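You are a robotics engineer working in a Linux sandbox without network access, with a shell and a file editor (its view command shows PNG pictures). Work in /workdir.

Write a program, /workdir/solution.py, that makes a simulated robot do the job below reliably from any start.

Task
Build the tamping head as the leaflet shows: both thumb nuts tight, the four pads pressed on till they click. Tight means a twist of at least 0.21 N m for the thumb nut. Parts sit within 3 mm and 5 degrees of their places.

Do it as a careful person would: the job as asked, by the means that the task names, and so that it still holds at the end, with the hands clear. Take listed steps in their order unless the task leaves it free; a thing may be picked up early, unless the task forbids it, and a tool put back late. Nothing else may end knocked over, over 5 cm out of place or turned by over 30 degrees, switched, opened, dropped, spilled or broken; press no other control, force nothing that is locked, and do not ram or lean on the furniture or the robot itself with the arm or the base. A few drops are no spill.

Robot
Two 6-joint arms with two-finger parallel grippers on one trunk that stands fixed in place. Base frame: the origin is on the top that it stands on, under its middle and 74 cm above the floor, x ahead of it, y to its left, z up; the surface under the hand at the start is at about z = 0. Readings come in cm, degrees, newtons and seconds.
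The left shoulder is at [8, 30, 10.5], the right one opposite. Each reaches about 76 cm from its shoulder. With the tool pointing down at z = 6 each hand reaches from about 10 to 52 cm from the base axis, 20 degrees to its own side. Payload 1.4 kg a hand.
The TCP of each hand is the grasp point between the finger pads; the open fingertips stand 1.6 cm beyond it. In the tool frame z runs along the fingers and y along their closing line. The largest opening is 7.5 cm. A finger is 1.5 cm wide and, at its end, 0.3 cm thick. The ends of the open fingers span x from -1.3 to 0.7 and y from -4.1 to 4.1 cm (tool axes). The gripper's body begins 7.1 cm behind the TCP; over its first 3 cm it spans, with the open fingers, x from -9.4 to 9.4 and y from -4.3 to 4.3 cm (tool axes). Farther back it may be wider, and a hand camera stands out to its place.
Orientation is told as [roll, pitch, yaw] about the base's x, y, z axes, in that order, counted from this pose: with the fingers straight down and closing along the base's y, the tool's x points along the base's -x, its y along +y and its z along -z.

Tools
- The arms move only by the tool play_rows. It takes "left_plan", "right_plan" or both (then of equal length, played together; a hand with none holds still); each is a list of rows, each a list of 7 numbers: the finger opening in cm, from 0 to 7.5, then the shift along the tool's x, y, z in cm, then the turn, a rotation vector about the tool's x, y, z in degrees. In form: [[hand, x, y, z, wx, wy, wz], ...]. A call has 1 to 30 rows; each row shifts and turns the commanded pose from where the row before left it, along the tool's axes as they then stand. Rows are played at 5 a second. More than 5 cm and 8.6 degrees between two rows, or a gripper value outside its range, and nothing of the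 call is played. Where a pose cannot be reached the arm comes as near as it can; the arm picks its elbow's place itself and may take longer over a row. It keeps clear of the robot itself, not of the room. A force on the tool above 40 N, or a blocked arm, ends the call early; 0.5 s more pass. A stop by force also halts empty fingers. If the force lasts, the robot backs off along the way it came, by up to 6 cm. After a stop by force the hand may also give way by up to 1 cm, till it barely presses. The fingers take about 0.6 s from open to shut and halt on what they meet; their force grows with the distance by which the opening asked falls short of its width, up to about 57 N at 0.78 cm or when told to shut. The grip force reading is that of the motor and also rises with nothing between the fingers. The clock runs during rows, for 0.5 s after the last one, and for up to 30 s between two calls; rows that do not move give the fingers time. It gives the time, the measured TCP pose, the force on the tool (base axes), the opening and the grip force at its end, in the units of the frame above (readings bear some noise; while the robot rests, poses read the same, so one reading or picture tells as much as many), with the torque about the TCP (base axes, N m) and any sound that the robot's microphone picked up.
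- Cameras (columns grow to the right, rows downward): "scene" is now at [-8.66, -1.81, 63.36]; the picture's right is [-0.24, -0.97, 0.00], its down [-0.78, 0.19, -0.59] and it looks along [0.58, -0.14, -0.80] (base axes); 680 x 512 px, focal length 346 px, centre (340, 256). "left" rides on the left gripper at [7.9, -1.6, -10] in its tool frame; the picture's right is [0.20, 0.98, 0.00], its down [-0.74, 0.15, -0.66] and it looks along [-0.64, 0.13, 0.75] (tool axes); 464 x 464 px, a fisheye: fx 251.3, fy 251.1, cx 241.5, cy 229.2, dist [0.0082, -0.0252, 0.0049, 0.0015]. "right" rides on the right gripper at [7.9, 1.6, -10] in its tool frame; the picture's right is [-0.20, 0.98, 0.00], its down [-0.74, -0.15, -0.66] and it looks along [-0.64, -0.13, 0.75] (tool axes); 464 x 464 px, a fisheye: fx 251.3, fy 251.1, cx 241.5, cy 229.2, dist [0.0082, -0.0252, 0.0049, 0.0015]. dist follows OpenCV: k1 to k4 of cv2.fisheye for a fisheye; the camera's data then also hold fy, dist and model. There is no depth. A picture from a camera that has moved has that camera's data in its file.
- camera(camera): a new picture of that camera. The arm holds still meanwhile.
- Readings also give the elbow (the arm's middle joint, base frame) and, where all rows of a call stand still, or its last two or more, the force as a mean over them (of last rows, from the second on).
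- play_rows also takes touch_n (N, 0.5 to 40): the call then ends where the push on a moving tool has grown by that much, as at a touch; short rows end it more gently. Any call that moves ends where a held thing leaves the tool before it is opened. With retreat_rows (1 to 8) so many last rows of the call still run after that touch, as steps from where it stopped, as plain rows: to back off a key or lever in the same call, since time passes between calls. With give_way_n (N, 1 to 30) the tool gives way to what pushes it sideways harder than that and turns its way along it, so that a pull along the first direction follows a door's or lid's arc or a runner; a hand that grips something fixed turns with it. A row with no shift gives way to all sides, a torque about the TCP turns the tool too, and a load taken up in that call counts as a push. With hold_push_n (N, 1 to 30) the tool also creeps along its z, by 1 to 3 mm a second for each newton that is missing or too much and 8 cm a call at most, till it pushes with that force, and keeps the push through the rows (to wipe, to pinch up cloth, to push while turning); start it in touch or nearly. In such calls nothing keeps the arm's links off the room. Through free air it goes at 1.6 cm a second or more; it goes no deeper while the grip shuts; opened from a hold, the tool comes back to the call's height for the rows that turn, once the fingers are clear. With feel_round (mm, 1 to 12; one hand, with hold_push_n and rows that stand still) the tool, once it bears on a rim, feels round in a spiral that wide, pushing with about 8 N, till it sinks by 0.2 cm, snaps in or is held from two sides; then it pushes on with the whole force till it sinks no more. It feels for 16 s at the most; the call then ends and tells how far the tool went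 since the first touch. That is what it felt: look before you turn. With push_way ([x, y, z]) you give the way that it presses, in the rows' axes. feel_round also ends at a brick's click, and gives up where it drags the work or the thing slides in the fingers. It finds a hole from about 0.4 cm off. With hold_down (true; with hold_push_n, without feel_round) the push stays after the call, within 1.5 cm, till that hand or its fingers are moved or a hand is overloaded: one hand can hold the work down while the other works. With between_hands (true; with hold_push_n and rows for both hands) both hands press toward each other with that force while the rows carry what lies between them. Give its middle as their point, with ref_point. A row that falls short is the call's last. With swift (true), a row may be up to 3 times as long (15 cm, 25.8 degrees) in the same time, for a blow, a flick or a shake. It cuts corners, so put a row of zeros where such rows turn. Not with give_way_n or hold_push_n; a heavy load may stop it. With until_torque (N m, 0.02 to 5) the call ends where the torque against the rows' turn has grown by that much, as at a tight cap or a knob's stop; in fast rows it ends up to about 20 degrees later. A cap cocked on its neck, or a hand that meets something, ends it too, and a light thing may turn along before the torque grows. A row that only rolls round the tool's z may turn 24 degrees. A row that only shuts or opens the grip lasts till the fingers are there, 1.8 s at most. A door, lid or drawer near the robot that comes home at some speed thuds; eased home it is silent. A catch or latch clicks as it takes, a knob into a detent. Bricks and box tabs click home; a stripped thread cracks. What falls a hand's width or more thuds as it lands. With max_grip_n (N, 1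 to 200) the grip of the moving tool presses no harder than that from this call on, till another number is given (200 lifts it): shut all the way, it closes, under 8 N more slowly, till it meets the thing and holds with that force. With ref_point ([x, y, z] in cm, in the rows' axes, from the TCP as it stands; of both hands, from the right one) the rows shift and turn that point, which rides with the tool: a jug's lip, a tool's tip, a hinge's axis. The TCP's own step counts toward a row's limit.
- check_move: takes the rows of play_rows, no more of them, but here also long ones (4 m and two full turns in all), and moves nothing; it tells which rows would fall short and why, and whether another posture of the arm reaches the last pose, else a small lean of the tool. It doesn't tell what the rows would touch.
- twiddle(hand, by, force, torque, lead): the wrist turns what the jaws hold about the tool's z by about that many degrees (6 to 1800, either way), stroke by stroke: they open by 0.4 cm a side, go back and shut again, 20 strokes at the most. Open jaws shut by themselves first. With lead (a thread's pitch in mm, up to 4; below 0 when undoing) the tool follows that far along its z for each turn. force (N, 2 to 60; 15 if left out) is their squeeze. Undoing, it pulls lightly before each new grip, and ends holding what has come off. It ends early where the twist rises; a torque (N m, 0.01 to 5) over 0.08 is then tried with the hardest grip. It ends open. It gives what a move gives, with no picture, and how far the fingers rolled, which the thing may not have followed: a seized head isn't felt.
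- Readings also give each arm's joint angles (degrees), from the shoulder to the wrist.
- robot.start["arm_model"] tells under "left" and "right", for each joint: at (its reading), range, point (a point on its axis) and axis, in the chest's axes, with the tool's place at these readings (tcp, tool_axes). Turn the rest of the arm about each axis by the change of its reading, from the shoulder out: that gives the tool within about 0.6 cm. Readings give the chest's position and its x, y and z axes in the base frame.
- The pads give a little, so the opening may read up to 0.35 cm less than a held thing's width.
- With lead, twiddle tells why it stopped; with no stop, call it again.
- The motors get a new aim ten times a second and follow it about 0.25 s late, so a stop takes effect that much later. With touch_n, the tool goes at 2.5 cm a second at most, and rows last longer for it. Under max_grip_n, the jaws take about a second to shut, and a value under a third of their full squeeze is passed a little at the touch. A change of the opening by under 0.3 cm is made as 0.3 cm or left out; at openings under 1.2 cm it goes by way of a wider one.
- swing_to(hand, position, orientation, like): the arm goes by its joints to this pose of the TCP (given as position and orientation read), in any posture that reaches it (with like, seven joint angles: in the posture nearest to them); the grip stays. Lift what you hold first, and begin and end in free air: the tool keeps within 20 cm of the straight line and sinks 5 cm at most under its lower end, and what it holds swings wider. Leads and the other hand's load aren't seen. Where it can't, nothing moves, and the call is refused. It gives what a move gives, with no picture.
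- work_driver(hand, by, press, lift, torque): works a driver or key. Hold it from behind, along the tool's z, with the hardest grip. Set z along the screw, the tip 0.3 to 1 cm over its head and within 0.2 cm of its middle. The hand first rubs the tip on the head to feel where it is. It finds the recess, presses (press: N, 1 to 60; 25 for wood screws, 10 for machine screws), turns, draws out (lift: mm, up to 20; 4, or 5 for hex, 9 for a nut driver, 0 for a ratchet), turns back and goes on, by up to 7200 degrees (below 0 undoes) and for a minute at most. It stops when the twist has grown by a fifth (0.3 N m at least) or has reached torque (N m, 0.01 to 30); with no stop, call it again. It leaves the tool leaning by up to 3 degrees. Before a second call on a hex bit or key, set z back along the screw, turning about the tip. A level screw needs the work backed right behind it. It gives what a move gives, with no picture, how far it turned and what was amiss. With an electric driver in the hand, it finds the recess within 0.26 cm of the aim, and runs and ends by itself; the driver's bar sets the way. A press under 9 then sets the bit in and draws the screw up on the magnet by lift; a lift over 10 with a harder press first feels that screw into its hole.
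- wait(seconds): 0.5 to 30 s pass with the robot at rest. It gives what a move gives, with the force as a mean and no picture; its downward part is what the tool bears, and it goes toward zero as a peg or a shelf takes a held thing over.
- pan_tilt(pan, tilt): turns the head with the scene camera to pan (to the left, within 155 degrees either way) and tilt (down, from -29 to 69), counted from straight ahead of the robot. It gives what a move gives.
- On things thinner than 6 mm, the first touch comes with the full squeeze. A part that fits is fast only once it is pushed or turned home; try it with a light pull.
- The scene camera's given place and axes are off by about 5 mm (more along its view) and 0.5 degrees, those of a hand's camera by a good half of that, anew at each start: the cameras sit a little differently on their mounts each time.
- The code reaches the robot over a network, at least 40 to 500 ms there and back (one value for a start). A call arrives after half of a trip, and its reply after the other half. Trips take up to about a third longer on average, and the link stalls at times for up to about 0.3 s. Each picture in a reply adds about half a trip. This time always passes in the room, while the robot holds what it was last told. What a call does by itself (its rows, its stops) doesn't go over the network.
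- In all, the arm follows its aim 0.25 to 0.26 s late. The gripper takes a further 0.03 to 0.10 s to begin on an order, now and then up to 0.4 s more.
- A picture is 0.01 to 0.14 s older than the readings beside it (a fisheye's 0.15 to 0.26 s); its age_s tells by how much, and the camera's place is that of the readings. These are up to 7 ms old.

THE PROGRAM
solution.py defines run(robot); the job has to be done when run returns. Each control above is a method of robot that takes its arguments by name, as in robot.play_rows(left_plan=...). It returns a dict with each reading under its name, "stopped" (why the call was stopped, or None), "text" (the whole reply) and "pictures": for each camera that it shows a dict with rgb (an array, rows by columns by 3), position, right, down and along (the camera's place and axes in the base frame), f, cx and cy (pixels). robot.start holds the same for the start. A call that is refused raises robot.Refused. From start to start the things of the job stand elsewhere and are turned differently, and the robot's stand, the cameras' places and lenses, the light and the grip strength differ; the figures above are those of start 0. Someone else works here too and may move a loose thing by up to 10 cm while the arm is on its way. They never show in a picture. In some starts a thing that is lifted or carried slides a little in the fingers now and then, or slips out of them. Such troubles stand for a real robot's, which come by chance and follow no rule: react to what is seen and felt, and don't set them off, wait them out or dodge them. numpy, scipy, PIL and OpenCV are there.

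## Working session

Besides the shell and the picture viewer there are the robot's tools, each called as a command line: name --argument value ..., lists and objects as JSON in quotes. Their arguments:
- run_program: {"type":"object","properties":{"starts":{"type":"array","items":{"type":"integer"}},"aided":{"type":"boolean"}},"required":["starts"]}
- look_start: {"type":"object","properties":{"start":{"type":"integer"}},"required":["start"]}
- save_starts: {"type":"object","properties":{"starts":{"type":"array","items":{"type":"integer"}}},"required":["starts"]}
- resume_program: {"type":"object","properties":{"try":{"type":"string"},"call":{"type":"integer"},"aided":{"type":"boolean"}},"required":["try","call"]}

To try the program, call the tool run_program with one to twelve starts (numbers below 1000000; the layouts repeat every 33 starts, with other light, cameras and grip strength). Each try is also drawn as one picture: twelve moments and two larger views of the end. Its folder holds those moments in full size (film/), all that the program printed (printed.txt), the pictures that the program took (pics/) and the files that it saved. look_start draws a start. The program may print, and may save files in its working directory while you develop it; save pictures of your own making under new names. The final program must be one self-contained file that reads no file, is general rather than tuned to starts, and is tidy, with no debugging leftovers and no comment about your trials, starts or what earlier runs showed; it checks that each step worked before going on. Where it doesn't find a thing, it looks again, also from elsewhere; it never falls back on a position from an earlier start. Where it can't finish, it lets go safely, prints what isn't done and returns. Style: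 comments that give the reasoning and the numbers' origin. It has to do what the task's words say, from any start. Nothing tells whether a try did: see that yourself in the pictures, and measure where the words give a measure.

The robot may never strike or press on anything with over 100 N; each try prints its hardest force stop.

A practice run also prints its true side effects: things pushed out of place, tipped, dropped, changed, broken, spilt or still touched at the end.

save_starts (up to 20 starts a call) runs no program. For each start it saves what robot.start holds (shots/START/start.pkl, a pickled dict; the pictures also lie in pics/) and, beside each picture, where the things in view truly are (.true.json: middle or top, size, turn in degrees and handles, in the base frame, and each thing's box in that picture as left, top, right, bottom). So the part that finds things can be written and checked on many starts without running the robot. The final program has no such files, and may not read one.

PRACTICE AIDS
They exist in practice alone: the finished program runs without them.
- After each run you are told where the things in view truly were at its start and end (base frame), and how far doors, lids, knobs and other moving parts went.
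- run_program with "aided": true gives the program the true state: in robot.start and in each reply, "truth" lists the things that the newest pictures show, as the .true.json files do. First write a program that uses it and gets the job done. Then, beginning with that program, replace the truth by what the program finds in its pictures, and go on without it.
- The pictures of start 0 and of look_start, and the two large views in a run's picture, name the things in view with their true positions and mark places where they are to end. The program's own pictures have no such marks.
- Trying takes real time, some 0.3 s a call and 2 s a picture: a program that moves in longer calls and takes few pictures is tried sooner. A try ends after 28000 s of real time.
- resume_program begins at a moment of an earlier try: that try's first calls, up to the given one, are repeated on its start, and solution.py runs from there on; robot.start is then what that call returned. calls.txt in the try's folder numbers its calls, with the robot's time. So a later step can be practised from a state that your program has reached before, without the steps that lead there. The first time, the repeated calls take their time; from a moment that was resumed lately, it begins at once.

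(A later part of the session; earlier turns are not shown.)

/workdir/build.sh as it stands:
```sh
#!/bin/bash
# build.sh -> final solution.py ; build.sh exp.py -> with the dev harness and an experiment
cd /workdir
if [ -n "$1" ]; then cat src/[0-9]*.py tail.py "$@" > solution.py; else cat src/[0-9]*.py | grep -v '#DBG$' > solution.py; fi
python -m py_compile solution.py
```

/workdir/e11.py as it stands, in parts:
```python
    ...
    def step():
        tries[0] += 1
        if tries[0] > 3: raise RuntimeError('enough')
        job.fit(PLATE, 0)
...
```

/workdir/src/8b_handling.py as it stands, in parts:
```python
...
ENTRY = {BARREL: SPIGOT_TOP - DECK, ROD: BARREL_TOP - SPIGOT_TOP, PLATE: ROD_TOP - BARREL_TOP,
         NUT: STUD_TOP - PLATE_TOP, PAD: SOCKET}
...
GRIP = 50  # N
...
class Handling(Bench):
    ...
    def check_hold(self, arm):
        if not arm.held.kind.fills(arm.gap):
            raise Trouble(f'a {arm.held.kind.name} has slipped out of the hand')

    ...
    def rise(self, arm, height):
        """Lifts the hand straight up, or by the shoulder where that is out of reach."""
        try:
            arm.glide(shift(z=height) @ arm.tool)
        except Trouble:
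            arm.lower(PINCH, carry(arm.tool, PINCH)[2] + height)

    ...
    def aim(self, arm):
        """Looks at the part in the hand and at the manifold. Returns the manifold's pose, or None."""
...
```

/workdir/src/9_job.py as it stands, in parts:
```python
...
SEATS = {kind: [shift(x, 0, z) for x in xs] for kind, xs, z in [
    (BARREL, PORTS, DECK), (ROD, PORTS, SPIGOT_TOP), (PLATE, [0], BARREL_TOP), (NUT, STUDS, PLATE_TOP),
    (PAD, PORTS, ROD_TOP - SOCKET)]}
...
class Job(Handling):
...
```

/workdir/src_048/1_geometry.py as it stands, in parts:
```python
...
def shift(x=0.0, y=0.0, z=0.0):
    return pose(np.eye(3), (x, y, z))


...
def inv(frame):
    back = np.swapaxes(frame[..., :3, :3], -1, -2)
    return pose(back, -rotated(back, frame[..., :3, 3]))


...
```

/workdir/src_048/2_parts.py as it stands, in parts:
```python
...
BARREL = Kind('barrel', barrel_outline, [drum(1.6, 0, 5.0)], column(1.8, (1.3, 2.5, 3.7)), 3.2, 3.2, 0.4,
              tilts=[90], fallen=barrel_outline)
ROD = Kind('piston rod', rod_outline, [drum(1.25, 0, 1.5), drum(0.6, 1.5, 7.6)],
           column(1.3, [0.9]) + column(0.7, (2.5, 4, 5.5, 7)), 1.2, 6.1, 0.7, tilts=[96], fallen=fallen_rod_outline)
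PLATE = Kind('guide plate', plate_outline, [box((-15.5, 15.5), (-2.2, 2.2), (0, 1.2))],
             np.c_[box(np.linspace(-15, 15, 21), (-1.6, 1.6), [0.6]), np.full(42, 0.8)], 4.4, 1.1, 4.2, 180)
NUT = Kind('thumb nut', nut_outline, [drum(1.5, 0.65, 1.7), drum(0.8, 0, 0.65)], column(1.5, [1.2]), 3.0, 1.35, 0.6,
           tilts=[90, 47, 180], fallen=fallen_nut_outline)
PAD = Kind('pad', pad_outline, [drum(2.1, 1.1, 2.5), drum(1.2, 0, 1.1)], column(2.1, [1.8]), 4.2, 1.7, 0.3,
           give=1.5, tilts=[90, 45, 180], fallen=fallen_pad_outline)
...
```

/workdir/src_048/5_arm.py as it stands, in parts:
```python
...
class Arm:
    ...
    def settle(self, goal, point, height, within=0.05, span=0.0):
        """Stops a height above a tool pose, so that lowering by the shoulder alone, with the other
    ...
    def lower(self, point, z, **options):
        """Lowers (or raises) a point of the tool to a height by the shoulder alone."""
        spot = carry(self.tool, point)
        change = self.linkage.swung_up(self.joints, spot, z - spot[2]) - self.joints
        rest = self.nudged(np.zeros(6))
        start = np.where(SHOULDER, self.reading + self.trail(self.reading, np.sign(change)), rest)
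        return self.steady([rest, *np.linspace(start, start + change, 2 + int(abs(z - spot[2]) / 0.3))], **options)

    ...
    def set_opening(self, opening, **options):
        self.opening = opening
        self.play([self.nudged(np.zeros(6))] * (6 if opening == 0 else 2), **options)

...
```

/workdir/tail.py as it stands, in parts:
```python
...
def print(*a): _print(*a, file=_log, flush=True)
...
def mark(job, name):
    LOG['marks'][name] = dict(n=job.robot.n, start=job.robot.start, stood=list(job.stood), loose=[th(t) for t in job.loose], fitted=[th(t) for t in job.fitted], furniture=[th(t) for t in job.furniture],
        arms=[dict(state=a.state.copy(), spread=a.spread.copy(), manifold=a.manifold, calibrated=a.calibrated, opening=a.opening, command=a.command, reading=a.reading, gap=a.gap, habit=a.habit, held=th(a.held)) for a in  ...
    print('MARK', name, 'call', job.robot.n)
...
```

```bash
cd /workdir && cp final_046.py solution.py && sed -n 205,460p src/8b_handling.py
```

```text
    def opening_for(self, arm, kind, joints, *without):
        """The fingers open wide for a part, unless its neighbours are close."""
        gap = room(arm, joints, arm.balls(joints, wide(kind)), self.fixtures(arm, *without), -9, wide(kind))
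        return wide(kind) if gap.min() > 0.7 else narrow(kind)

    def pick(self, arm, part, lean):
        kind, tilt = part.kind, part.tilt
        self.attempt = arm, lean, part.place

        def best_grip():
            choice = grips(kind, tilt)[lean]
            return choice[self.easiest(arm, self.picking(arm, part)[lean], part.frame @ choice)]

        tool = part.frame @ best_grip()
        self.make_room(arm, arm.linkage.solve(tool))
        arm.opening = wide(kind)
        self.track(arm, part, tool)
        grip = best_grip()
        arm.anchor()
        postures = np.array([arm.linkage.solve(part.frame @ grip), arm.linkage.above(part.frame @ grip, LIFT)])
        arm.opening = self.opening_for(arm, kind, postures, part)
        self.travel(arm, postures[1])
        span = 10.0 if kind.symmetry else 5.0 if tilt % 180 else 0.0
        for doubt, within, leeway in (part.doubt, 0.3, 2.5), (0.15, 0.1, 1.0):
            place, view = part.place, arm.look()
            # From just over the mat, a part's edges may not show against what lies behind it.
            there = self.refine(arm, view, part, doubt) or (within < 0.3 and view.eye[2] < 4.5)
            if not there or part.tilt != tilt or length(part.place - place) > leeway:
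                self.rise(arm, 2.5)
                self.track(arm, part, tool)
                raise Trouble(f'a {kind.name} is not between the fingers')
            arm.settle(part.frame @ grip, PINCH, 1.0, within, span)
        height = carry(part.frame @ grip, PINCH)[2]
        for _ in range(3):
            arm.lower(PINCH, height)
            if (miss := abs(carry(arm.tool, PINCH)[2] - height)) < 0.17:
                break
        if miss > 0.9:
            raise Trouble(f'the hand does not get down to a {kind.name}')
        arm.set_opening(0, max_grip_n=GRIP)
        if not kind.fills(arm.gap):
            raise Trouble(f'the fingers did not close on a {kind.name}')
        self.loose.remove(part)
        self.stood.append(part.place)
        self.take_hold(arm, part, grip)
        self.rise(arm, LIFT)
        self.check_hold(arm)

    def take_hold(self, arm, part, grip):
        """Notes how a part lies in the fingers that have just shut. They square it up, save along their faces."""
        step = to_step(inv(arm.tool) @ part.frame @ grip)
        print('  picked', step, arm.gap, self.robot.n)  #DBG
        arm.held = Thing(part.kind, to_pose(step * (1, 0, 1, 0, 1, 0)) @ inv(grip))
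        self.sight_held(arm, arm.look())

    def check_hold(self, arm):
        if not arm.held.kind.fills(arm.gap):
            raise Trouble(f'a {arm.held.kind.name} has slipped out of the hand')

    def sight_held(self, arm, view):
        """Finds how the part lies in the hand. It can only slide and turn along the fingers' faces."""
        self.check_hold(arm)
        held, carried = arm.held, Thing(arm.held.kind, arm.tool @ arm.held.frame)
        view.blockers = arm.in_the_way() + self.work_solids(arm) + self.loose_solids()
        closing, falling = np.outer(*[held.frame[1, :3]] * 2), np.outer(*[carried.frame[2, :3]] * 2)
        lever = np.eye(6)
        lever[:3, 3:] = np.radians(np.cross(np.eye(3), carry(inv(held.frame), PINCH)))
        # The picture of a squat part hardly tells a tilt from a shift, and its weight can only draw it straight down.
        sway = 0.35 if held.kind in (NUT, PAD) else 1.0
        sliding = sway ** 2 * (np.eye(3) - closing) + (1 - sway ** 2) * falling
        for slide, turn in (0.2, 2.0), (0.6, 8.0):
            spread = np.zeros((6, 6))
            spread[:3, :3] = 0.04 ** 2 * closing + slide ** 2 * sliding
            spread[3:, 3:] = (sway * turn) ** 2 * closing + 0.4 ** 2 * (np.eye(3) - closing)
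            fit = arm.sight(view, carried.frame, carried.outline, lever @ spread @ lever.T, in_hand=True)
            print('  held', to_step(inv(arm.tool @ held.frame) @ fit.frame), '%.2f %d' % (fit.share, fit.count))  #DBG
            if fit.good():
                held.frame = inv(arm.tool) @ fit.frame
                return True
        return False

    def rise(self, arm, height):
        """Lifts the hand straight up, or by the shoulder where that is out of reach."""
        try:
            arm.glide(shift(z=height) @ arm.tool)
        except Trouble:
            arm.lower(PINCH, carry(arm.tool, PINCH)[2] + height)

    # ---- putting

    def aim(self, arm):
        """Looks at the part in the hand and at the manifold. Returns the manifold's pose, or None."""
        view, held = arm.look(), arm.held
        before = carry(held.frame, held.kind.balls[:, :3])
        shown = self.sight_held(arm, view) or held.kind is not PLATE
        # Once an end of it hangs as low as the seat's rim, a move to the side would knock that over.
        if not shown or length(carry(held.frame, held.kind.balls[:, :3]) - before).max() > HOVER - 0.2:
            raise Trouble(f'a {held.kind.name} has slid in the fingers')
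        return self.sight_work(arm, view)

    def aside(self, arm, tool):
        """The plate hides what is under it. A posture beside a tool pose that shows enough of it."""
        across = carry(arm.manifold, Y) - arm.manifold[:3, 3]
        outline, choices = joint_outline(self.work()), []
        for distance in 5, -5, 7, -7, 2.5, -2.5, 0:
            moved = shift(*distance * across) @ tool
            joints, camera = arm.linkage.solve(moved), moved @ arm.mount
            if distance and not (arm.linkage.leeway(joints - arm.errors[:6]) > 1.5 and room(
                    arm, joints, arm.balls(joints, arm.gap, arm.held), self.fixtures(arm), 0, arm.gap) > 0.5):
                continue
            points = carry(arm.manifold, outline(carry(inv(arm.manifold), camera[:3, 3]))[:, :3])
            blockers = [solid.at(moved) for solid in finger_solids(arm.gap) + [PALM]] + arm.held.solids(moved)
            shown = ~hidden(blockers, camera[:3, 3], points) & (off_axis(camera, points[:, None]) < 50)
            choices.append((min(shown.sum(), 85), joints))
        print('  aside', [c[0] for c in choices])  #DBG
        return max(choices, key=lambda choice: choice[0])[1]

    def bring(self, arm, seat):
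        """Carries the held part over a seat. Returns the seat, turned as suits the arm."""
        kind, lift = arm.held.kind, ENTRY[arm.held.kind] + HOVER
        seats = seat @ spins(kind)
        tools = arm.manifold @ seats @ inv(arm.held.frame)
        best = self.easiest(arm, effort(arm, tools, lift, narrow(kind), self.fixtures(arm), lenient=True), tools)
        tool = shift(z=lift) @ tools[best]
        joints = self.aside(arm, tool) if kind is PLATE else arm.linkage.solve(tool)
        self.make_room(arm, joints)
        self.travel(arm, joints)
        return seats[best]

    def height(self, arm, goal):
        return (arm.tool @ arm.held.frame)[2, 3] - goal[2, 3]

    def slant(self, arm, goal):
        """A push on one end turns the plate in the fingers. Looks how far an outer bush stands over its middle."""
        if arm.held.kind is not PLATE:
            return 0.0
        self.sight_held(arm, arm.look())
        return PORTS[-1] * abs((inv(goal) @ arm.tool @ arm.held.frame)[2, 0])

    def enter(self, arm, seat, misses):
        """Tries to get the held part started on its seat. Returns its goal as found, or None. Barrels and rods
        stand loose and tip at a push from the side, so it only dips straight down, and lifts to try again."""
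        held, entry = arm.held, ENTRY[arm.held.kind]
        span = 7.0 if held.kind.symmetry else 0.0
        seen = self.aim(arm)
        if seen is None:
            self.find_manifold()
            raise Trouble('the manifold is not where it was')
        arm.settle(shift(z=entry) @ seen @ seat @ inv(held.frame), held.place, 0.8, 0.3, span)
        again = None if held.kind is PLATE else self.aim(arm)  # the plate now hides the manifold
        goal = (seen if again is None else again) @ seat
        for _ in range(6):
            offset = likeliest(misses)
            arm.settle(shift(*offset + entry * Z) @ goal @ inv(held.frame), held.place, 0.8, 0.07, span)
            for depth in 0.9, 1.3, 1.8:  # on, if it was friction that stopped the shoulder, or a chamfer
                arm.lower(held.place, goal[2, 3] + entry - depth, free=False)
                slant = self.slant(arm, goal)
                sunk = entry - self.height(arm, goal) - slant
                if sunk > 0.5 or (sunk < 0.22 and (arm.pressing() > 0.5 or slant > ASKEW)):
                    break
            self.check_hold(arm)
            landed = (carry(arm.tool, held.place) - goal[:3, 3]) * (1, 1, 0)
            print('  dip', offset[:2], landed[:2], 'z %.2f press %.2f' % (self.height(arm, goal) - entry, arm.pressing()), to_step(inv(goal) @ arm.tool @ held.frame)[3:], self.robot.n)  #DBG
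            if length(landed - offset) > 0.7:
                raise Trouble(f'something is in the way of a {held.kind.name}')
            misses.append(offset)
            if sunk > 0.45:
                # The plate may have dragged the rods aside, or they may have led it.
                return shift(*((landed + offset) / 2 if held.kind is PLATE else landed)) @ goal
            if slant > ASKEW:
                self.draw_off(arm, shift(*landed) @ goal)
            else:
                arm.lower(held.place, goal[2, 3] + entry + 0.9)
        return None

    def regrip(self, arm, seat, grip):
        """A part that has left the fingers over its seat may have landed on it. Takes hold of it there
        and returns its goal."""
        kind, goal, entry = arm.held.kind, arm.manifold @ seat, ENTRY[arm.held.kind]
        arm.set_opening(narrow(kind))
        self.rise(arm, max((goal @ grip - arm.tool)[2, 3] + entry + HOVER, 0.5))
        arm.glide(shift(z=entry + HOVER) @ goal @ grip)
        view = arm.look()
        view.blockers += self.work_solids(arm)
        fit = view.find(shift(z=entry / 2) @ goal, kind.outline, deviations(0.3, 0.3, 0.4 * entry, 2, 3, 1))
        print('  regrip', kind.name, to_step(inv(goal) @ fit.frame), '%.2f %d' % (fit.share, fit.count), self.robot.n)  #DBG
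        if fit.good(0.55, 12) and length((fit.frame - goal)[:2, 3]) < 0.75:
            arm.glide(fit.frame @ grip, 0.4)
            arm.set_opening(0, max_grip_n=GRIP)
            self.take_hold(arm, Thing(kind, fit.frame), grip)
        self.check_hold(arm)
        return goal

    def wiggle(self, arm, frame, size):
        """Works the plate to and fro about a pose, so that its holes pass over the studs' tips or shoulders.
        The wrist is soft: a cm of this makes some 3 N."""
        steps = [way * size * step for step in np.diag([1, 1, 0, 0, 0, 3])[[1, 0, 5]] for way in (1, -1, 0)]
        tools = [arm.tool] + [frame @ to_pose(step) @ inv(arm.held.frame) for step in steps]
        arm.follow(np.vstack([arm.line(end, 0.4, start) for start, end in zip(tools, tools[1:])]), free=False)

    def sink(self, arm, goal):
        """Lowers the held part onto its goal in short steps, so that a jam meets little force.
        Tells whether it got there."""
        stalls, plate = 0, arm.held.kind is PLATE
        while (before := self.height(arm, goal)) > 0.15 and stalls < (4 if plate else 2):
            deeper = shift(z=max(before - 1.2, -0.35)) @ goal
            if plate and stalls:
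                self.wiggle(arm, deeper, 0.35 * stalls)
            else:
                arm.glide(deeper @ inv(arm.held.frame), 0.4, free=False)
            print('  sink', stalls, to_step(inv(goal) @ arm.tool @ arm.held.frame), arm.reply[arm.side + '_contact_force'], self.robot.n)  #DBG
            stalls = stalls + 1 if self.height(arm, goal) > before - 0.2 else 0
        return self.height(arm, goal) < (0.6 if plate else 0.45)  # a nut pushes a hanging end of the plate home

    def draw_off(self, arm, goal):
        """Lifts the plate off the rods again. Pulled askew, it would wedge and take the manifold along."""
        for _ in range(10):
            askew, height = self.slant(arm, goal) > ASKEW, self.height(arm, goal)
            print('  draw', to_step(inv(goal) @ arm.tool @ arm.held.frame), arm.reply[arm.side + '_contact_force'], self.robot.n)  #DBG
            if height > ENTRY[PLATE] + (HOVER if askew else 0.7):
                return
            arm.glide(shift(z=height + (0.3 if askew else 1.2)) @ goal @ inv(arm.held.frame), 0.4, free=False)
        self.let_go(arm)
        raise Trouble('the guide plate is stuck on the studs')

    def let_go(self, arm):
        kind = arm.held.kind
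        arm.relax()
        arm.set_opening(self.opening_for(arm, kind, arm.joints[None]))
        arm.held = None
        self.rise(arm, LIFT)

    def set_down(self, arm, spot):
        """Puts the held part down on a free spot of the mat."""
        kind = spot.kind
        frames = spot.frame @ spins(kind)
        tools = frames @ inv(arm.held.frame)
        best = self.easiest(arm, effort(arm, tools, LIFT, narrow(kind), self.fixtures(arm), False, True), tools)
        self.make_room(arm, arm.linkage.solve(tools[best]))
        self.travel(arm, overlook(arm, tools[best], self.obstacles(arm)))
        self.look_around(arm, spot.place)
        if clearance((carry(spot.frame, kind.balls[:, :3]), kind.balls[:, 3]), self.loose_solids(), -9) < 1.5:
            raise Trouble('a spot on the mat is no longer free')
        self.travel(arm, arm.linkage.above(tools[best], LIFT))
        self.sight_held(arm, arm.look())
        arm.glide(shift(z=1.3) @ frames[best] @ inv(arm.held.frame), 0.5)
        while (before := self.height(arm, frames[best])) > -1.2:  # down till the mat bears it
            arm.glide(shift(z=before - 0.8) @ frames[best] @ inv(arm.held.frame), 0.4, free=False)
            print('  down', to_step(inv(frames[best]) @ arm.tool @ arm.held.frame), arm.pressing())  #DBG
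            if self.height(arm, frames[best]) > before - 0.25:
                break
        frame = arm.tool @ arm.held.frame @ inv(spins(kind)[best])
        part = Thing(kind, levelled(frame, spot.tilt, spot.place[2]), 0.5)
        self.let_go(arm)
        self.loose.append(part)
```

```bash
cd /workdir && cat src/9_job.py; cat tail.py
```

```text
# ---------------------------------------------------------------------------- the job

# The seats on the manifold, in the leaflet's order.
SEATS = {kind: [shift(x, 0, z) for x in xs] for kind, xs, z in [
    (BARREL, PORTS, DECK), (ROD, PORTS, SPIGOT_TOP), (PLATE, [0], BARREL_TOP), (NUT, STUDS, PLATE_TOP),
    (PAD, PORTS, ROD_TOP - SOCKET)]}
THREAD = 0.125  # cm for each turn (M8)
NUT_START = 0.75  # how high over the plate a nut comes to rest on its stud, unturned
NUT_PINCH = 1.2
NUT_OPENING = 4.5
STROKE_STEP = 8  # degrees
# The twist as read, in N m: 0.21 are asked for, and the wrist's friction adds 0.08. A weak grip may slip
# before TIGHT is reached; then FIRM has to do.
TIGHT = 0.36
FIRM = 0.31


class Job(Handling):

    def vacant(self, kind):
        taken = [thing.place[0] for thing in self.fitted if thing.kind is kind]
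        return [seat for seat in SEATS[kind] if seat[0, 3] not in taken]

    def fit(self, kind, left):
        """Fits a part of this kind, so that so many of its seats are left."""
        for _ in range(6):
            if len(self.vacant(kind)) <= left:
                mark(self, '%s%d' % (kind.name[-3:], left))  #DBG
                return
            if self.mislaid or not self.parts(kind):
                self.search(kind)
            self.calibrate_arms()
            arm, part, lean, target = self.plan(kind, self.vacant(kind))
            self.pick(arm, part, lean)
            if isinstance(target, Thing):
                self.attempt = arm, lean, target.place
                self.set_down(arm, target)
            else:
                self.attempt = arm, lean, carry(arm.manifold, target[:3, 3])
                self.join(arm, target)
        raise Trouble(f'a {kind.name} does not get within reach of its place')

    def join(self, arm, seat):
        kind, grip, misses, arm.clicked = arm.held.kind, inv(arm.held.frame), [], False
        for _ in range(4):
            turned = self.bring(arm, seat)
            try:
                goal = self.enter(arm, turned, misses)
            except Trouble:
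                if kind.fills(arm.gap):
                    raise
                goal = self.regrip(arm, turned, grip)
            if goal is None:
                continue
            if kind is NUT or (self.press(arm) if kind is PAD else self.sink(arm, goal)):
                break
            if kind is PLATE and kind.fills(arm.gap):
                self.draw_off(arm, goal)
            self.rise(arm, ENTRY[kind] + HOVER - self.height(arm, goal))
            if kind is PAD:  # the push has tilted it in the fingers, so it has to be taken anew
                raise Trouble('a pad does not click')
        else:
            raise Trouble(f'a {kind.name} does not go home')
        part = Thing(kind, shift(z=NUT_START * (kind is NUT)) @ seat)
        self.let_go(arm)
        self.fitted.append(part)
        self.confirm(arm, part)

    def confirm(self, arm, part):
        """Checks that a fitted part is on its seat, from here or else from farther off."""
        if self.inspect(arm, part):
            return
        around = carry(arm.manifold, part.place + part.kind.top * Z) + 7 * circle(4)
        for joints in lookouts(arm, around, self.obstacles(arm), 3, (14, 24)):
            self.travel(arm, joints)
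            if self.inspect(arm, part):
                return
        self.fitted.remove(part)
        self.mislaid = True
        raise Trouble(f'a {part.kind.name} has not stayed in its place')

    def inspect(self, arm, part):
        """Whether a fitted part is seen in its place; against the bright manifold it may seem 0.5 cm off."""
        view = arm.look()
        seen = self.sight_work(arm, view)
        frame = (arm.manifold if seen is None else seen) @ part.frame
        view.blockers = arm.in_the_way() + self.work_solids(arm, part)
        fit = view.find(frame, part.kind.outline, deviations(0.2, 0.2, 0.3, 2, 2, 1))
        print('  inspect', seen is not None, to_step(inv(frame) @ fit.frame), '%.2f %d' % (fit.share, fit.count))  #DBG
        return fit.good(0.45, 12) and length(fit.frame[:3, 3] - frame[:3, 3]) < 0.75

    def press(self, arm):
        """Presses the held pad down ever harder. Tells whether it clicked."""
        for force in (6, 12, 18, 24, 28, 32):
            if arm.clicked:
                break
            command = arm.bearing(carry(arm.tool, arm.held.place), -force * Z)
            arm.steady(list(np.linspace(arm.command, command, 4)[1:]), free=False)
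            print('  press', force, arm.reply[arm.side + '_contact_force'])  #DBG
        return arm.clicked

    # ---- the nuts

    def stroke(self, nut):
        """An arm and its tool poses, in the nut's frame, for the longest clockwise stroke. The wrist's
        last axis passes beside the fingers, so the whole arm has to circle the stud."""
        leans = np.arange(-10, 41, 10)
        heights = NUT_PINCH + np.maximum(leans, 0) / 80  # a leaning finger's front corner dips towards the plate
        pinches = pose(turns(Y, -leans) @ DOWN, np.outer(heights, Z)) @ shift(0, 0, -PINCH[2])
        tools = pose(turns(Z, -np.arange(0, 720, STROKE_STEP))) @ pinches[:, None]
        best = (0,)
        for arm in self.ready_arms():
            frame = arm.manifold @ shift(nut.place[0], 0, PLATE_TOP)
            costs = effort(arm, frame @ tools, NUT_START + 1.6, NUT_OPENING, self.fixtures(arm, nut))
            costs += self.wariness(arm, carry(arm.manifold, nut.place))[np.searchsorted(LEANS, leans), None]
            joints = arm.linkage.solve(frame @ tools)
            for lean, cost, row, postures in zip(leans, costs, tools, joints):
                smooth = np.isfinite(cost[:-1] + cost[1:]) & (np.nan_to_num(abs(np.diff(postures, axis=0))).max(1) < 20)
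                for first in range(360 // STROKE_STEP):
                    count = np.argmin(np.r_[smooth[first:first + 27], False])
                    if count > 2:
                        merit = count / (1 + abs(lean) / 80 + cost[first:first + count + 1].mean() / 20)
                        best = max(best, (merit, arm, lean, row[first:first + count + 1]), key=lambda entry: entry[0])
        if not best[0]:
            raise Trouble('no arm can turn a thumb nut')
        print('stroke', best[1].side, best[2], STROKE_STEP * (len(best[3]) - 1), '%.1f' % best[0])  #DBG
        _, arm, lean, tools = best
        self.attempt = arm, np.searchsorted(LEANS, lean), carry(arm.manifold, nut.place)
        return arm, tools

    def reach_nut(self, nut):
        """Brings open fingers over a nut. Returns the arm and the tool poses of its stroke."""
        arm, tools = self.stroke(nut)
        hover = arm.linkage.solve(shift(z=1.6) @ arm.manifold @ nut.frame @ tools[0])
        self.make_room(arm, hover)
        arm.opening = NUT_OPENING
        self.travel(arm, hover)
        arm.anchor()
        if not self.inspect(arm, nut):
            raise Trouble('a thumb nut is not to be seen on its stud')
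        arm.settle(arm.manifold @ nut.frame @ tools[0], PINCH, 0.8, 0.2)
        return arm, tools

    def grip_nut(self, arm, nut, tools, force):
        """Centres the fingers on a nut and shuts them. Returns the postures of the stroke."""
        tools = arm.manifold @ nut.frame @ tools
        pinch = carry(tools[0], PINCH)
        if length((carry(arm.tool, PINCH) - pinch)[:2]) > 0.25:
            arm.settle(tools[0], PINCH, 0, 0.15)
        for _ in range(2):
            if abs(carry(arm.tool, PINCH)[2] - pinch[2]) > 0.22:
                arm.lower(PINCH, pinch[2])
        e = to_step(inv(tools[0]) @ arm.tool)[:3]  #DBG
        arm.set_opening(0, max_grip_n=force)
        print('  grip', force, e, arm.gap, self.robot.n)  #DBG
        if not NUT.fills(arm.gap):
            raise Trouble('the fingers did not close on a thumb nut')
        return arm.linkage.solve(tools)

    def release_nut(self, arm, nut, tools, path):
        """Opens the fingers and takes them back to the start of the stroke. Returns how far they had got."""
        steps = np.argmin(length(path - arm.joints))
        print('    turned', steps * STROKE_STEP, to_step(inv(arm.linkage.place(path[steps])) @ arm.tool)[:3], arm.reply[arm.side + '_wrist_torque'][2], arm.reply['stopped'])  #DBG
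        nut.frame[2, 3] = max(nut.place[2] - THREAD * steps * STROKE_STEP / 360, PLATE_TOP)
        if not NUT.fills(arm.gap):
            raise Trouble('the fingers slipped off a thumb nut')
        arm.relax()
        arm.set_opening(NUT_OPENING)
        arm.anchor()  # the command drifts by some 0.2 degrees a stroke
        arm.follow(arm.linkage.solve(arm.manifold @ nut.frame @ tools[steps::-1]))
        return steps * STROKE_STEP

    def twist_on(self, arm, nut, tools):
        """Turns the gripped nut on in small steps, each by what the wrist's twist still lacks. Returns the
        twist that it stands, as a mean of four readings, since they scatter by 0.04 N m."""
        angle, twists = 0, [0, 0, 0]
        while len(twists) < 19 and np.mean(twists[-4:]) <= TIGHT and angle < STROKE_STEP * (len(tools) - 2):
            angle += np.clip((TIGHT + 0.1 - twists[-1]) / STIFFNESS[5], 0, 2.2)
            arm.play(arm.lead([arm.linkage.solve(arm.manifold @ nut.frame @ pose((0, 0, -angle)) @ tools[0])]) * 3)
            twists.append(arm.reply[arm.side + '_wrist_torque'][2])
        print('    twist %.1f' % angle, np.array(twists[3:]), '%.1f' % to_step(inv(arm.manifold @ nut.frame) @ arm.tool @ inv(tools[0]))[5], arm.reply[arm.side + '_gripper_force'])  #DBG
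        return np.mean(twists[-4:])

    def screw(self, nut, gap=-np.inf):
        """Turns a nut down till it is tight or, counting the turns, till a gap is left between it and the
        plate. Returns the angle that it went."""
        arm, tools = self.reach_nut(nut)
        total, stops, tight = 0, 0, False
        while total < 9 * 360 and stops < 6:
            steps = int(min((nut.place[2] - PLATE_TOP - gap) / THREAD * 360 / STROKE_STEP, len(tools) - 1))
            if tight or steps < 2:
                self.rise(arm, 2.0)
                self.inspect(arm, nut), self.inspect(arm, next(thing for thing in self.fitted if thing.kind is PLATE))  #DBG
                return total
            # This grip slips before the thread could strip.
            path = self.grip_nut(arm, nut, tools[:steps + 1], 35)
            free = arm.play(arm.lead(path[1:]), until_torque=0.25)
            angle = self.release_nut(arm, nut, tools, path)
            stops += not free or angle == 0
            if not free:
                path = self.grip_nut(arm, nut, tools, 200)
                tight = self.twist_on(arm, nut, tools) > (TIGHT if stops < 3 else FIRM)
                angle += self.release_nut(arm, nut, tools, path)
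            total += angle
            if tight:
                nut.frame[2, 3] = PLATE_TOP
        raise Trouble('a thumb nut does not get tight')

    def fasten(self):
        """The studs stand outside the barrels, so a nut that is run home alone levers the plate's other
        end up. So the first nut stops just short; then they are tightened in turn, till one no longer gives."""
        first, second = (thing for thing in self.fitted if thing.kind is NUT)
        self.persist(self.screw, first, 0.04)
        for number, nut in enumerate([second, first] * 3):
            if self.persist(self.screw, nut) < 45 and number > 1:
                mark(self, 'tight')  #DBG
                return
        raise Trouble('the thumb nuts keep coming loose')

    # ---- the whole

    def recover(self):
        """Gets the hands clear and empty after a step has failed."""
        if self.attempt:
            self.setbacks.append(self.attempt)
        self.attempt = None
        for arm in self.arms:
            if arm.held and not arm.held.kind.fills(arm.gap):
                arm.held, self.mislaid = None, True
                self.slipped.append(arm.tool[:3, 3] * (1, 1, 0))
            if not arm.held and arm.opening == 0:
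                arm.relax()
                arm.set_opening(min(arm.gap + 1.5, WIDE_OPEN))
            for _ in range(4):
                centres, radii = arm.balls(arm.joints, arm.gap, arm.held)
                if clearance((centres, radii), self.loose_solids() + self.work_solids(arm)) < 1.2:
                    self.rise(arm, 1.5)
            if arm.held:
                self.set_down(arm, self.handiest(arm))

    def handiest(self, arm):
        """The easiest spot for the held part, upright if that can be."""
        kind = arm.held.kind
        spots = [spot for tilt in kind.tilts[:2] for spot in self.spots(kind, 40, tilt)]
        return min(spots, key=lambda spot: spot.tilt + effort(
            arm, spot.frame @ spins(kind) @ inv(arm.held.frame), LIFT, narrow(kind), self.fixtures(arm), False).min())

    def persist(self, step, *arguments):
        """Does a step; when it fails, puts things right and takes it up again."""
        for number in range(12):
            try:
                if number:
                    self.recover()
                result, self.attempt = step(*arguments), None
                return result
            except Trouble as trouble:
                reason = str(trouble)
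                print('TROUBLE', trouble, self.robot.n, traceback.format_exc().split('\n')[-5].strip()[-40:])  #DBG
            except ValueError:  # a pose that is out of reach has no joint angles to plan with
                reason = 'a move could not be worked out'
                print('TROUBLE VALUE', self.robot.n, traceback.format_exc())  #DBG
            mark(self, 'trouble%d' % self.robot.n)  #DBG
            print(f'A step has failed, as {reason}.')
        raise Trouble(reason)

    def calibrate_arms(self):
        if not self.ready_arms():
            for arm in self.arms:
                self.calibrate(arm)
        if not self.ready_arms():
            self.find_manifold()
            raise Trouble("the hands' cameras do not make out the manifold")

    def get_ready(self):
        for arm in self.arms:
            arm.anchor()
        self.survey()
        for arm in self.arms:
            if not arm.calibrated:
                self.calibrate(arm)
        mark(self, 'ready')  #DBG

    def fit_all(self, kind):
        for left in reversed(range(len(SEATS[kind]))):
            self.persist(self.fit, kind, left)

    def withdraw(self):
        """Puts down what is still in a hand and gets both hands clear."""
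        self.recover()
        for arm in self.arms:
            self.park(arm)


def run(robot):
    job = Job(robot)
    steps = [('looking the bench over', job.persist, job.get_ready),
             ('fitting the barrels', job.fit_all, BARREL),
             ('fitting the piston rods', job.fit_all, ROD),
             ('fitting the guide plate', job.fit_all, PLATE),
             ('starting the thumb nuts', job.fit_all, NUT),
             ('tightening the thumb nuts', job.fasten),
             ('pressing the pads on', job.fit_all, PAD)]
    for number, (_, step, *arguments) in enumerate(steps):
        try:
            step(*arguments)
        except Trouble as trouble:
            print(f"Giving up, as {trouble}. Not done: {', '.join(name for name, *_ in steps[number:])}.")
            break
    else:
        print('The tamping head is built.')
    try:
        job.persist(job.withdraw)
    except Trouble as trouble:
        print(f'The hands could not be withdrawn, as {trouble}.')
    mark(job, 'end')  #DBG


# ======== development harness
import pickle, time, traceback
np.set_printoptions(precision=2, suppress=True, linewidth=170)
LOG = dict(calls=[], views=[], marks={})
KINDS = {k.name: k for k,_ in CUES}
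_print = print; _log = open('log.txt', 'w')
def print(*a): _print(*a, file=_log, flush=True)
class Rec:
    def __init__(s, robot): s._r = robot; s.n = 0; s.start = robot.start; s.Refused = robot.Refused
    def __getattr__(s, k):
        f = getattr(s._r, k)
        def g(**kw):
            try: r = f(**kw)
            except s.Refused as e: s.n += 1; print('  #%d %s REFUSED' % (s.n, k), str(e)[:200]); raise
            s.n += 1
            if s.n > 2200: raise RuntimeError('too many calls')
            if r.get('heard'): print('  #%d heard' % s.n, r['heard'])
            if k == 'camera' and 'truth' in r: LOG.setdefault('truth', {})[s.n] = r['truth']
            LOG['calls'].append((s.n, k, kw, {a: b for a, b in r.items() if a not in ('pictures', 'truth')}))
            if k == 'camera': s.pic = r['pictures'][kw['camera']]
            if k == 'camera' and kw['camera'] == 'scene': LOG.setdefault('scenes', []).append((s.n, s.pic))
            odd = [l for l in r['text'].split('\n') if l and l.split(':')[0] not in r and 'allow a turn' not in l]
            if odd and k != 'camera': print('  #%d %s' % (s.n, k), ' | '.join(odd)[:420])
            return r
        return g
_look = SeeingArm.look
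def look(self, *a, **k):
    v = _look(self, *a, **k)
    v.rec = dict(n=self.robot.n, side=self.side, pic=self.robot.pic, tool=self.tool, mount=self.mount, gap=self.gap, fits=[],
                 manifold=self.manifold, held=self.held and (self.held.kind.name, self.held.frame))
    LOG['views'].append(v.rec); return v
SeeingArm.look = look
_find = View.find
def find(self, expected, outline, spread):
    f = _find(self, expected, outline, spread)
    if hasattr(self, 'rec'):
        e = self.visible(f.frame, outline); p, n = self.drawn(f.frame, e)
        ok = np.zeros(0, bool)
        if len(e):
            q, st = self.edges_near(p, n, e[:, 9:], 2); ok = (st > 1) & (abs(((q - p) * n).sum(1)) < 1)
        self.rec['fits'].append(dict(name=outline.__name__, camera=self.frame, expected=expected, spread=spread, frame=f.frame, cov=f.covariance, share=f.share, count=f.count, px=p, ok=ok,
                                     blockers=[(b.corners, b.planes) for b in self.blockers]))
    return f
View.find = find
def th(t): return t and (t.kind.name, t.frame.copy(), t.doubt)
def mark(job, name):
    LOG['marks'][name] = dict(n=job.robot.n, start=job.robot.start, stood=list(job.stood), loose=[th(t) for t in job.loose], fitted=[th(t) for t in job.fitted], furniture=[th(t) for t in job.furniture],
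        arms=[dict(state=a.state.copy(), spread=a.spread.copy(), manifold=a.manifold, calibrated=a.calibrated, opening=a.opening, command=a.command, reading=a.reading, gap=a.gap, habit=a.habit, held=th(a.held)) for a in job.arms])
    print('MARK', name, 'call', job.robot.n)
def restore(robot, folder, name):
    m = pickle.load(open('/workdir/runs/%s/log.pkl' % folder, 'rb'))['marks'][name]
    robot.resumed = robot.start; robot.start = m['start']; robot.n = m['n']; job = Job(robot); T = lambda t: t and Thing(KINDS[t[0]], *t[1:])
    job.loose, job.fitted, job.furniture = [T(t) for t in m['loose']], [T(t) for t in m['fitted']], [T(t) for t in m['furniture'] if isinstance(t, tuple)]
    for a, d in zip(job.arms, m['arms']):
        a.state[:] = d.pop('state'); d['held'] = T(d['held']); a.__dict__.update(d); a.linkage = a.stated.moved(a.footing(a.errors)); a.reply = robot.resumed
    job.stood = m['stood']
    return job
main = run
def run(robot):
    robot = Rec(robot); t = time.time()
    end = 'ok'
    try: main(robot)
    except Exception as e: print(traceback.format_exc()[-1500:]); end = repr(e)[:100]
    _print(end, 'last', list(LOG['marks'])[-2:], 'troubles', sum(k.startswith('trou') for k in LOG['marks']), 'real %.0f' % (time.time() - t))
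    pickle.dump(LOG, open('log.pkl', 'wb'))

def start_number(robot, among):
    for s in among:
        st = pickle.load(open('/workdir/shots/%d/start.pkl' % s, 'rb'))
        a, b = (cv2.resize(np.asarray(x['pictures']['scene']['rgb'], np.float32), (68, 51), interpolation=cv2.INTER_AREA) for x in (st, robot.start))
        if abs(a - b).mean() < 2: return s
```

```bash
cd /workdir && cat > e12.py <<'EOF'
def main(robot):
    job = Job(robot); real_enter = job.enter; count = {}
    rng = np.random.default_rng(int(np.asarray(robot.start['pictures']['scene']['rgb']).sum()))
    when = {k: rng.integers(len(SEATS[k])) for k in SEATS}
    def enter(arm, seat, misses):
        kind = arm.held.kind; n = count[kind] = count.get(kind, -1) + 1
        if n != when[kind]: return real_enter(arm, seat, misses)
        held, entry = arm.held, ENTRY[kind]; span = 7.0 if kind.symmetry else 0.0
        seen = job.aim(arm)
        if seen is None: seen = arm.manifold
        arm.settle(shift(z=entry) @ seen @ seat @ inv(held.frame), held.place, 0.8, 0.3, span)
        again = None if kind is PLATE else job.aim(arm)
        goal = (seen if again is None else again) @ seat
        arm.settle(shift(z=entry) @ goal @ inv(held.frame), held.place, 0.8, 0.07, span)
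        deep = rng.random() < 0.5
        if deep: arm.lower(held.place, goal[2, 3] + entry - 0.9, free=False)
        print('DROP', kind.name, 'deep', deep, robot.n)
        arm.set_opening(arm.gap + 1.0); job.rise(arm, 4.0); arm.set_opening(0, max_grip_n=GRIP)
        job.check_hold(arm)
        print('STILL HELD'); return None
    job.enter = enter
    for step, *a in [(job.persist, job.get_ready), (job.fit_all, BARREL), (job.fit_all, ROD), (job.fit_all, PLATE), (job.fit_all, NUT), (job.fasten,), (job.fit_all, PAD), (job.persist, job.withdraw)]: step(*a)
    mark(job, 'end')
EOF
./build.sh e12.py; grep -n "^ENTRY\|^HOVER\|^LIFT" src/*.py
```

```text
src/8b_handling.py:7:ENTRY = {BARREL: SPIGOT_TOP - DECK, ROD: BARREL_TOP - SPIGOT_TOP, PLATE: ROD_TOP - BARREL_TOP,
src/8b_handling.py:9:HOVER = 1.6  # cm over the entry at which a part arrives; a long move ends within 1 cm
src/8b_handling.py:10:LIFT = 3.5  # cm over a grasp at which the open fingertips are clear of the part
```

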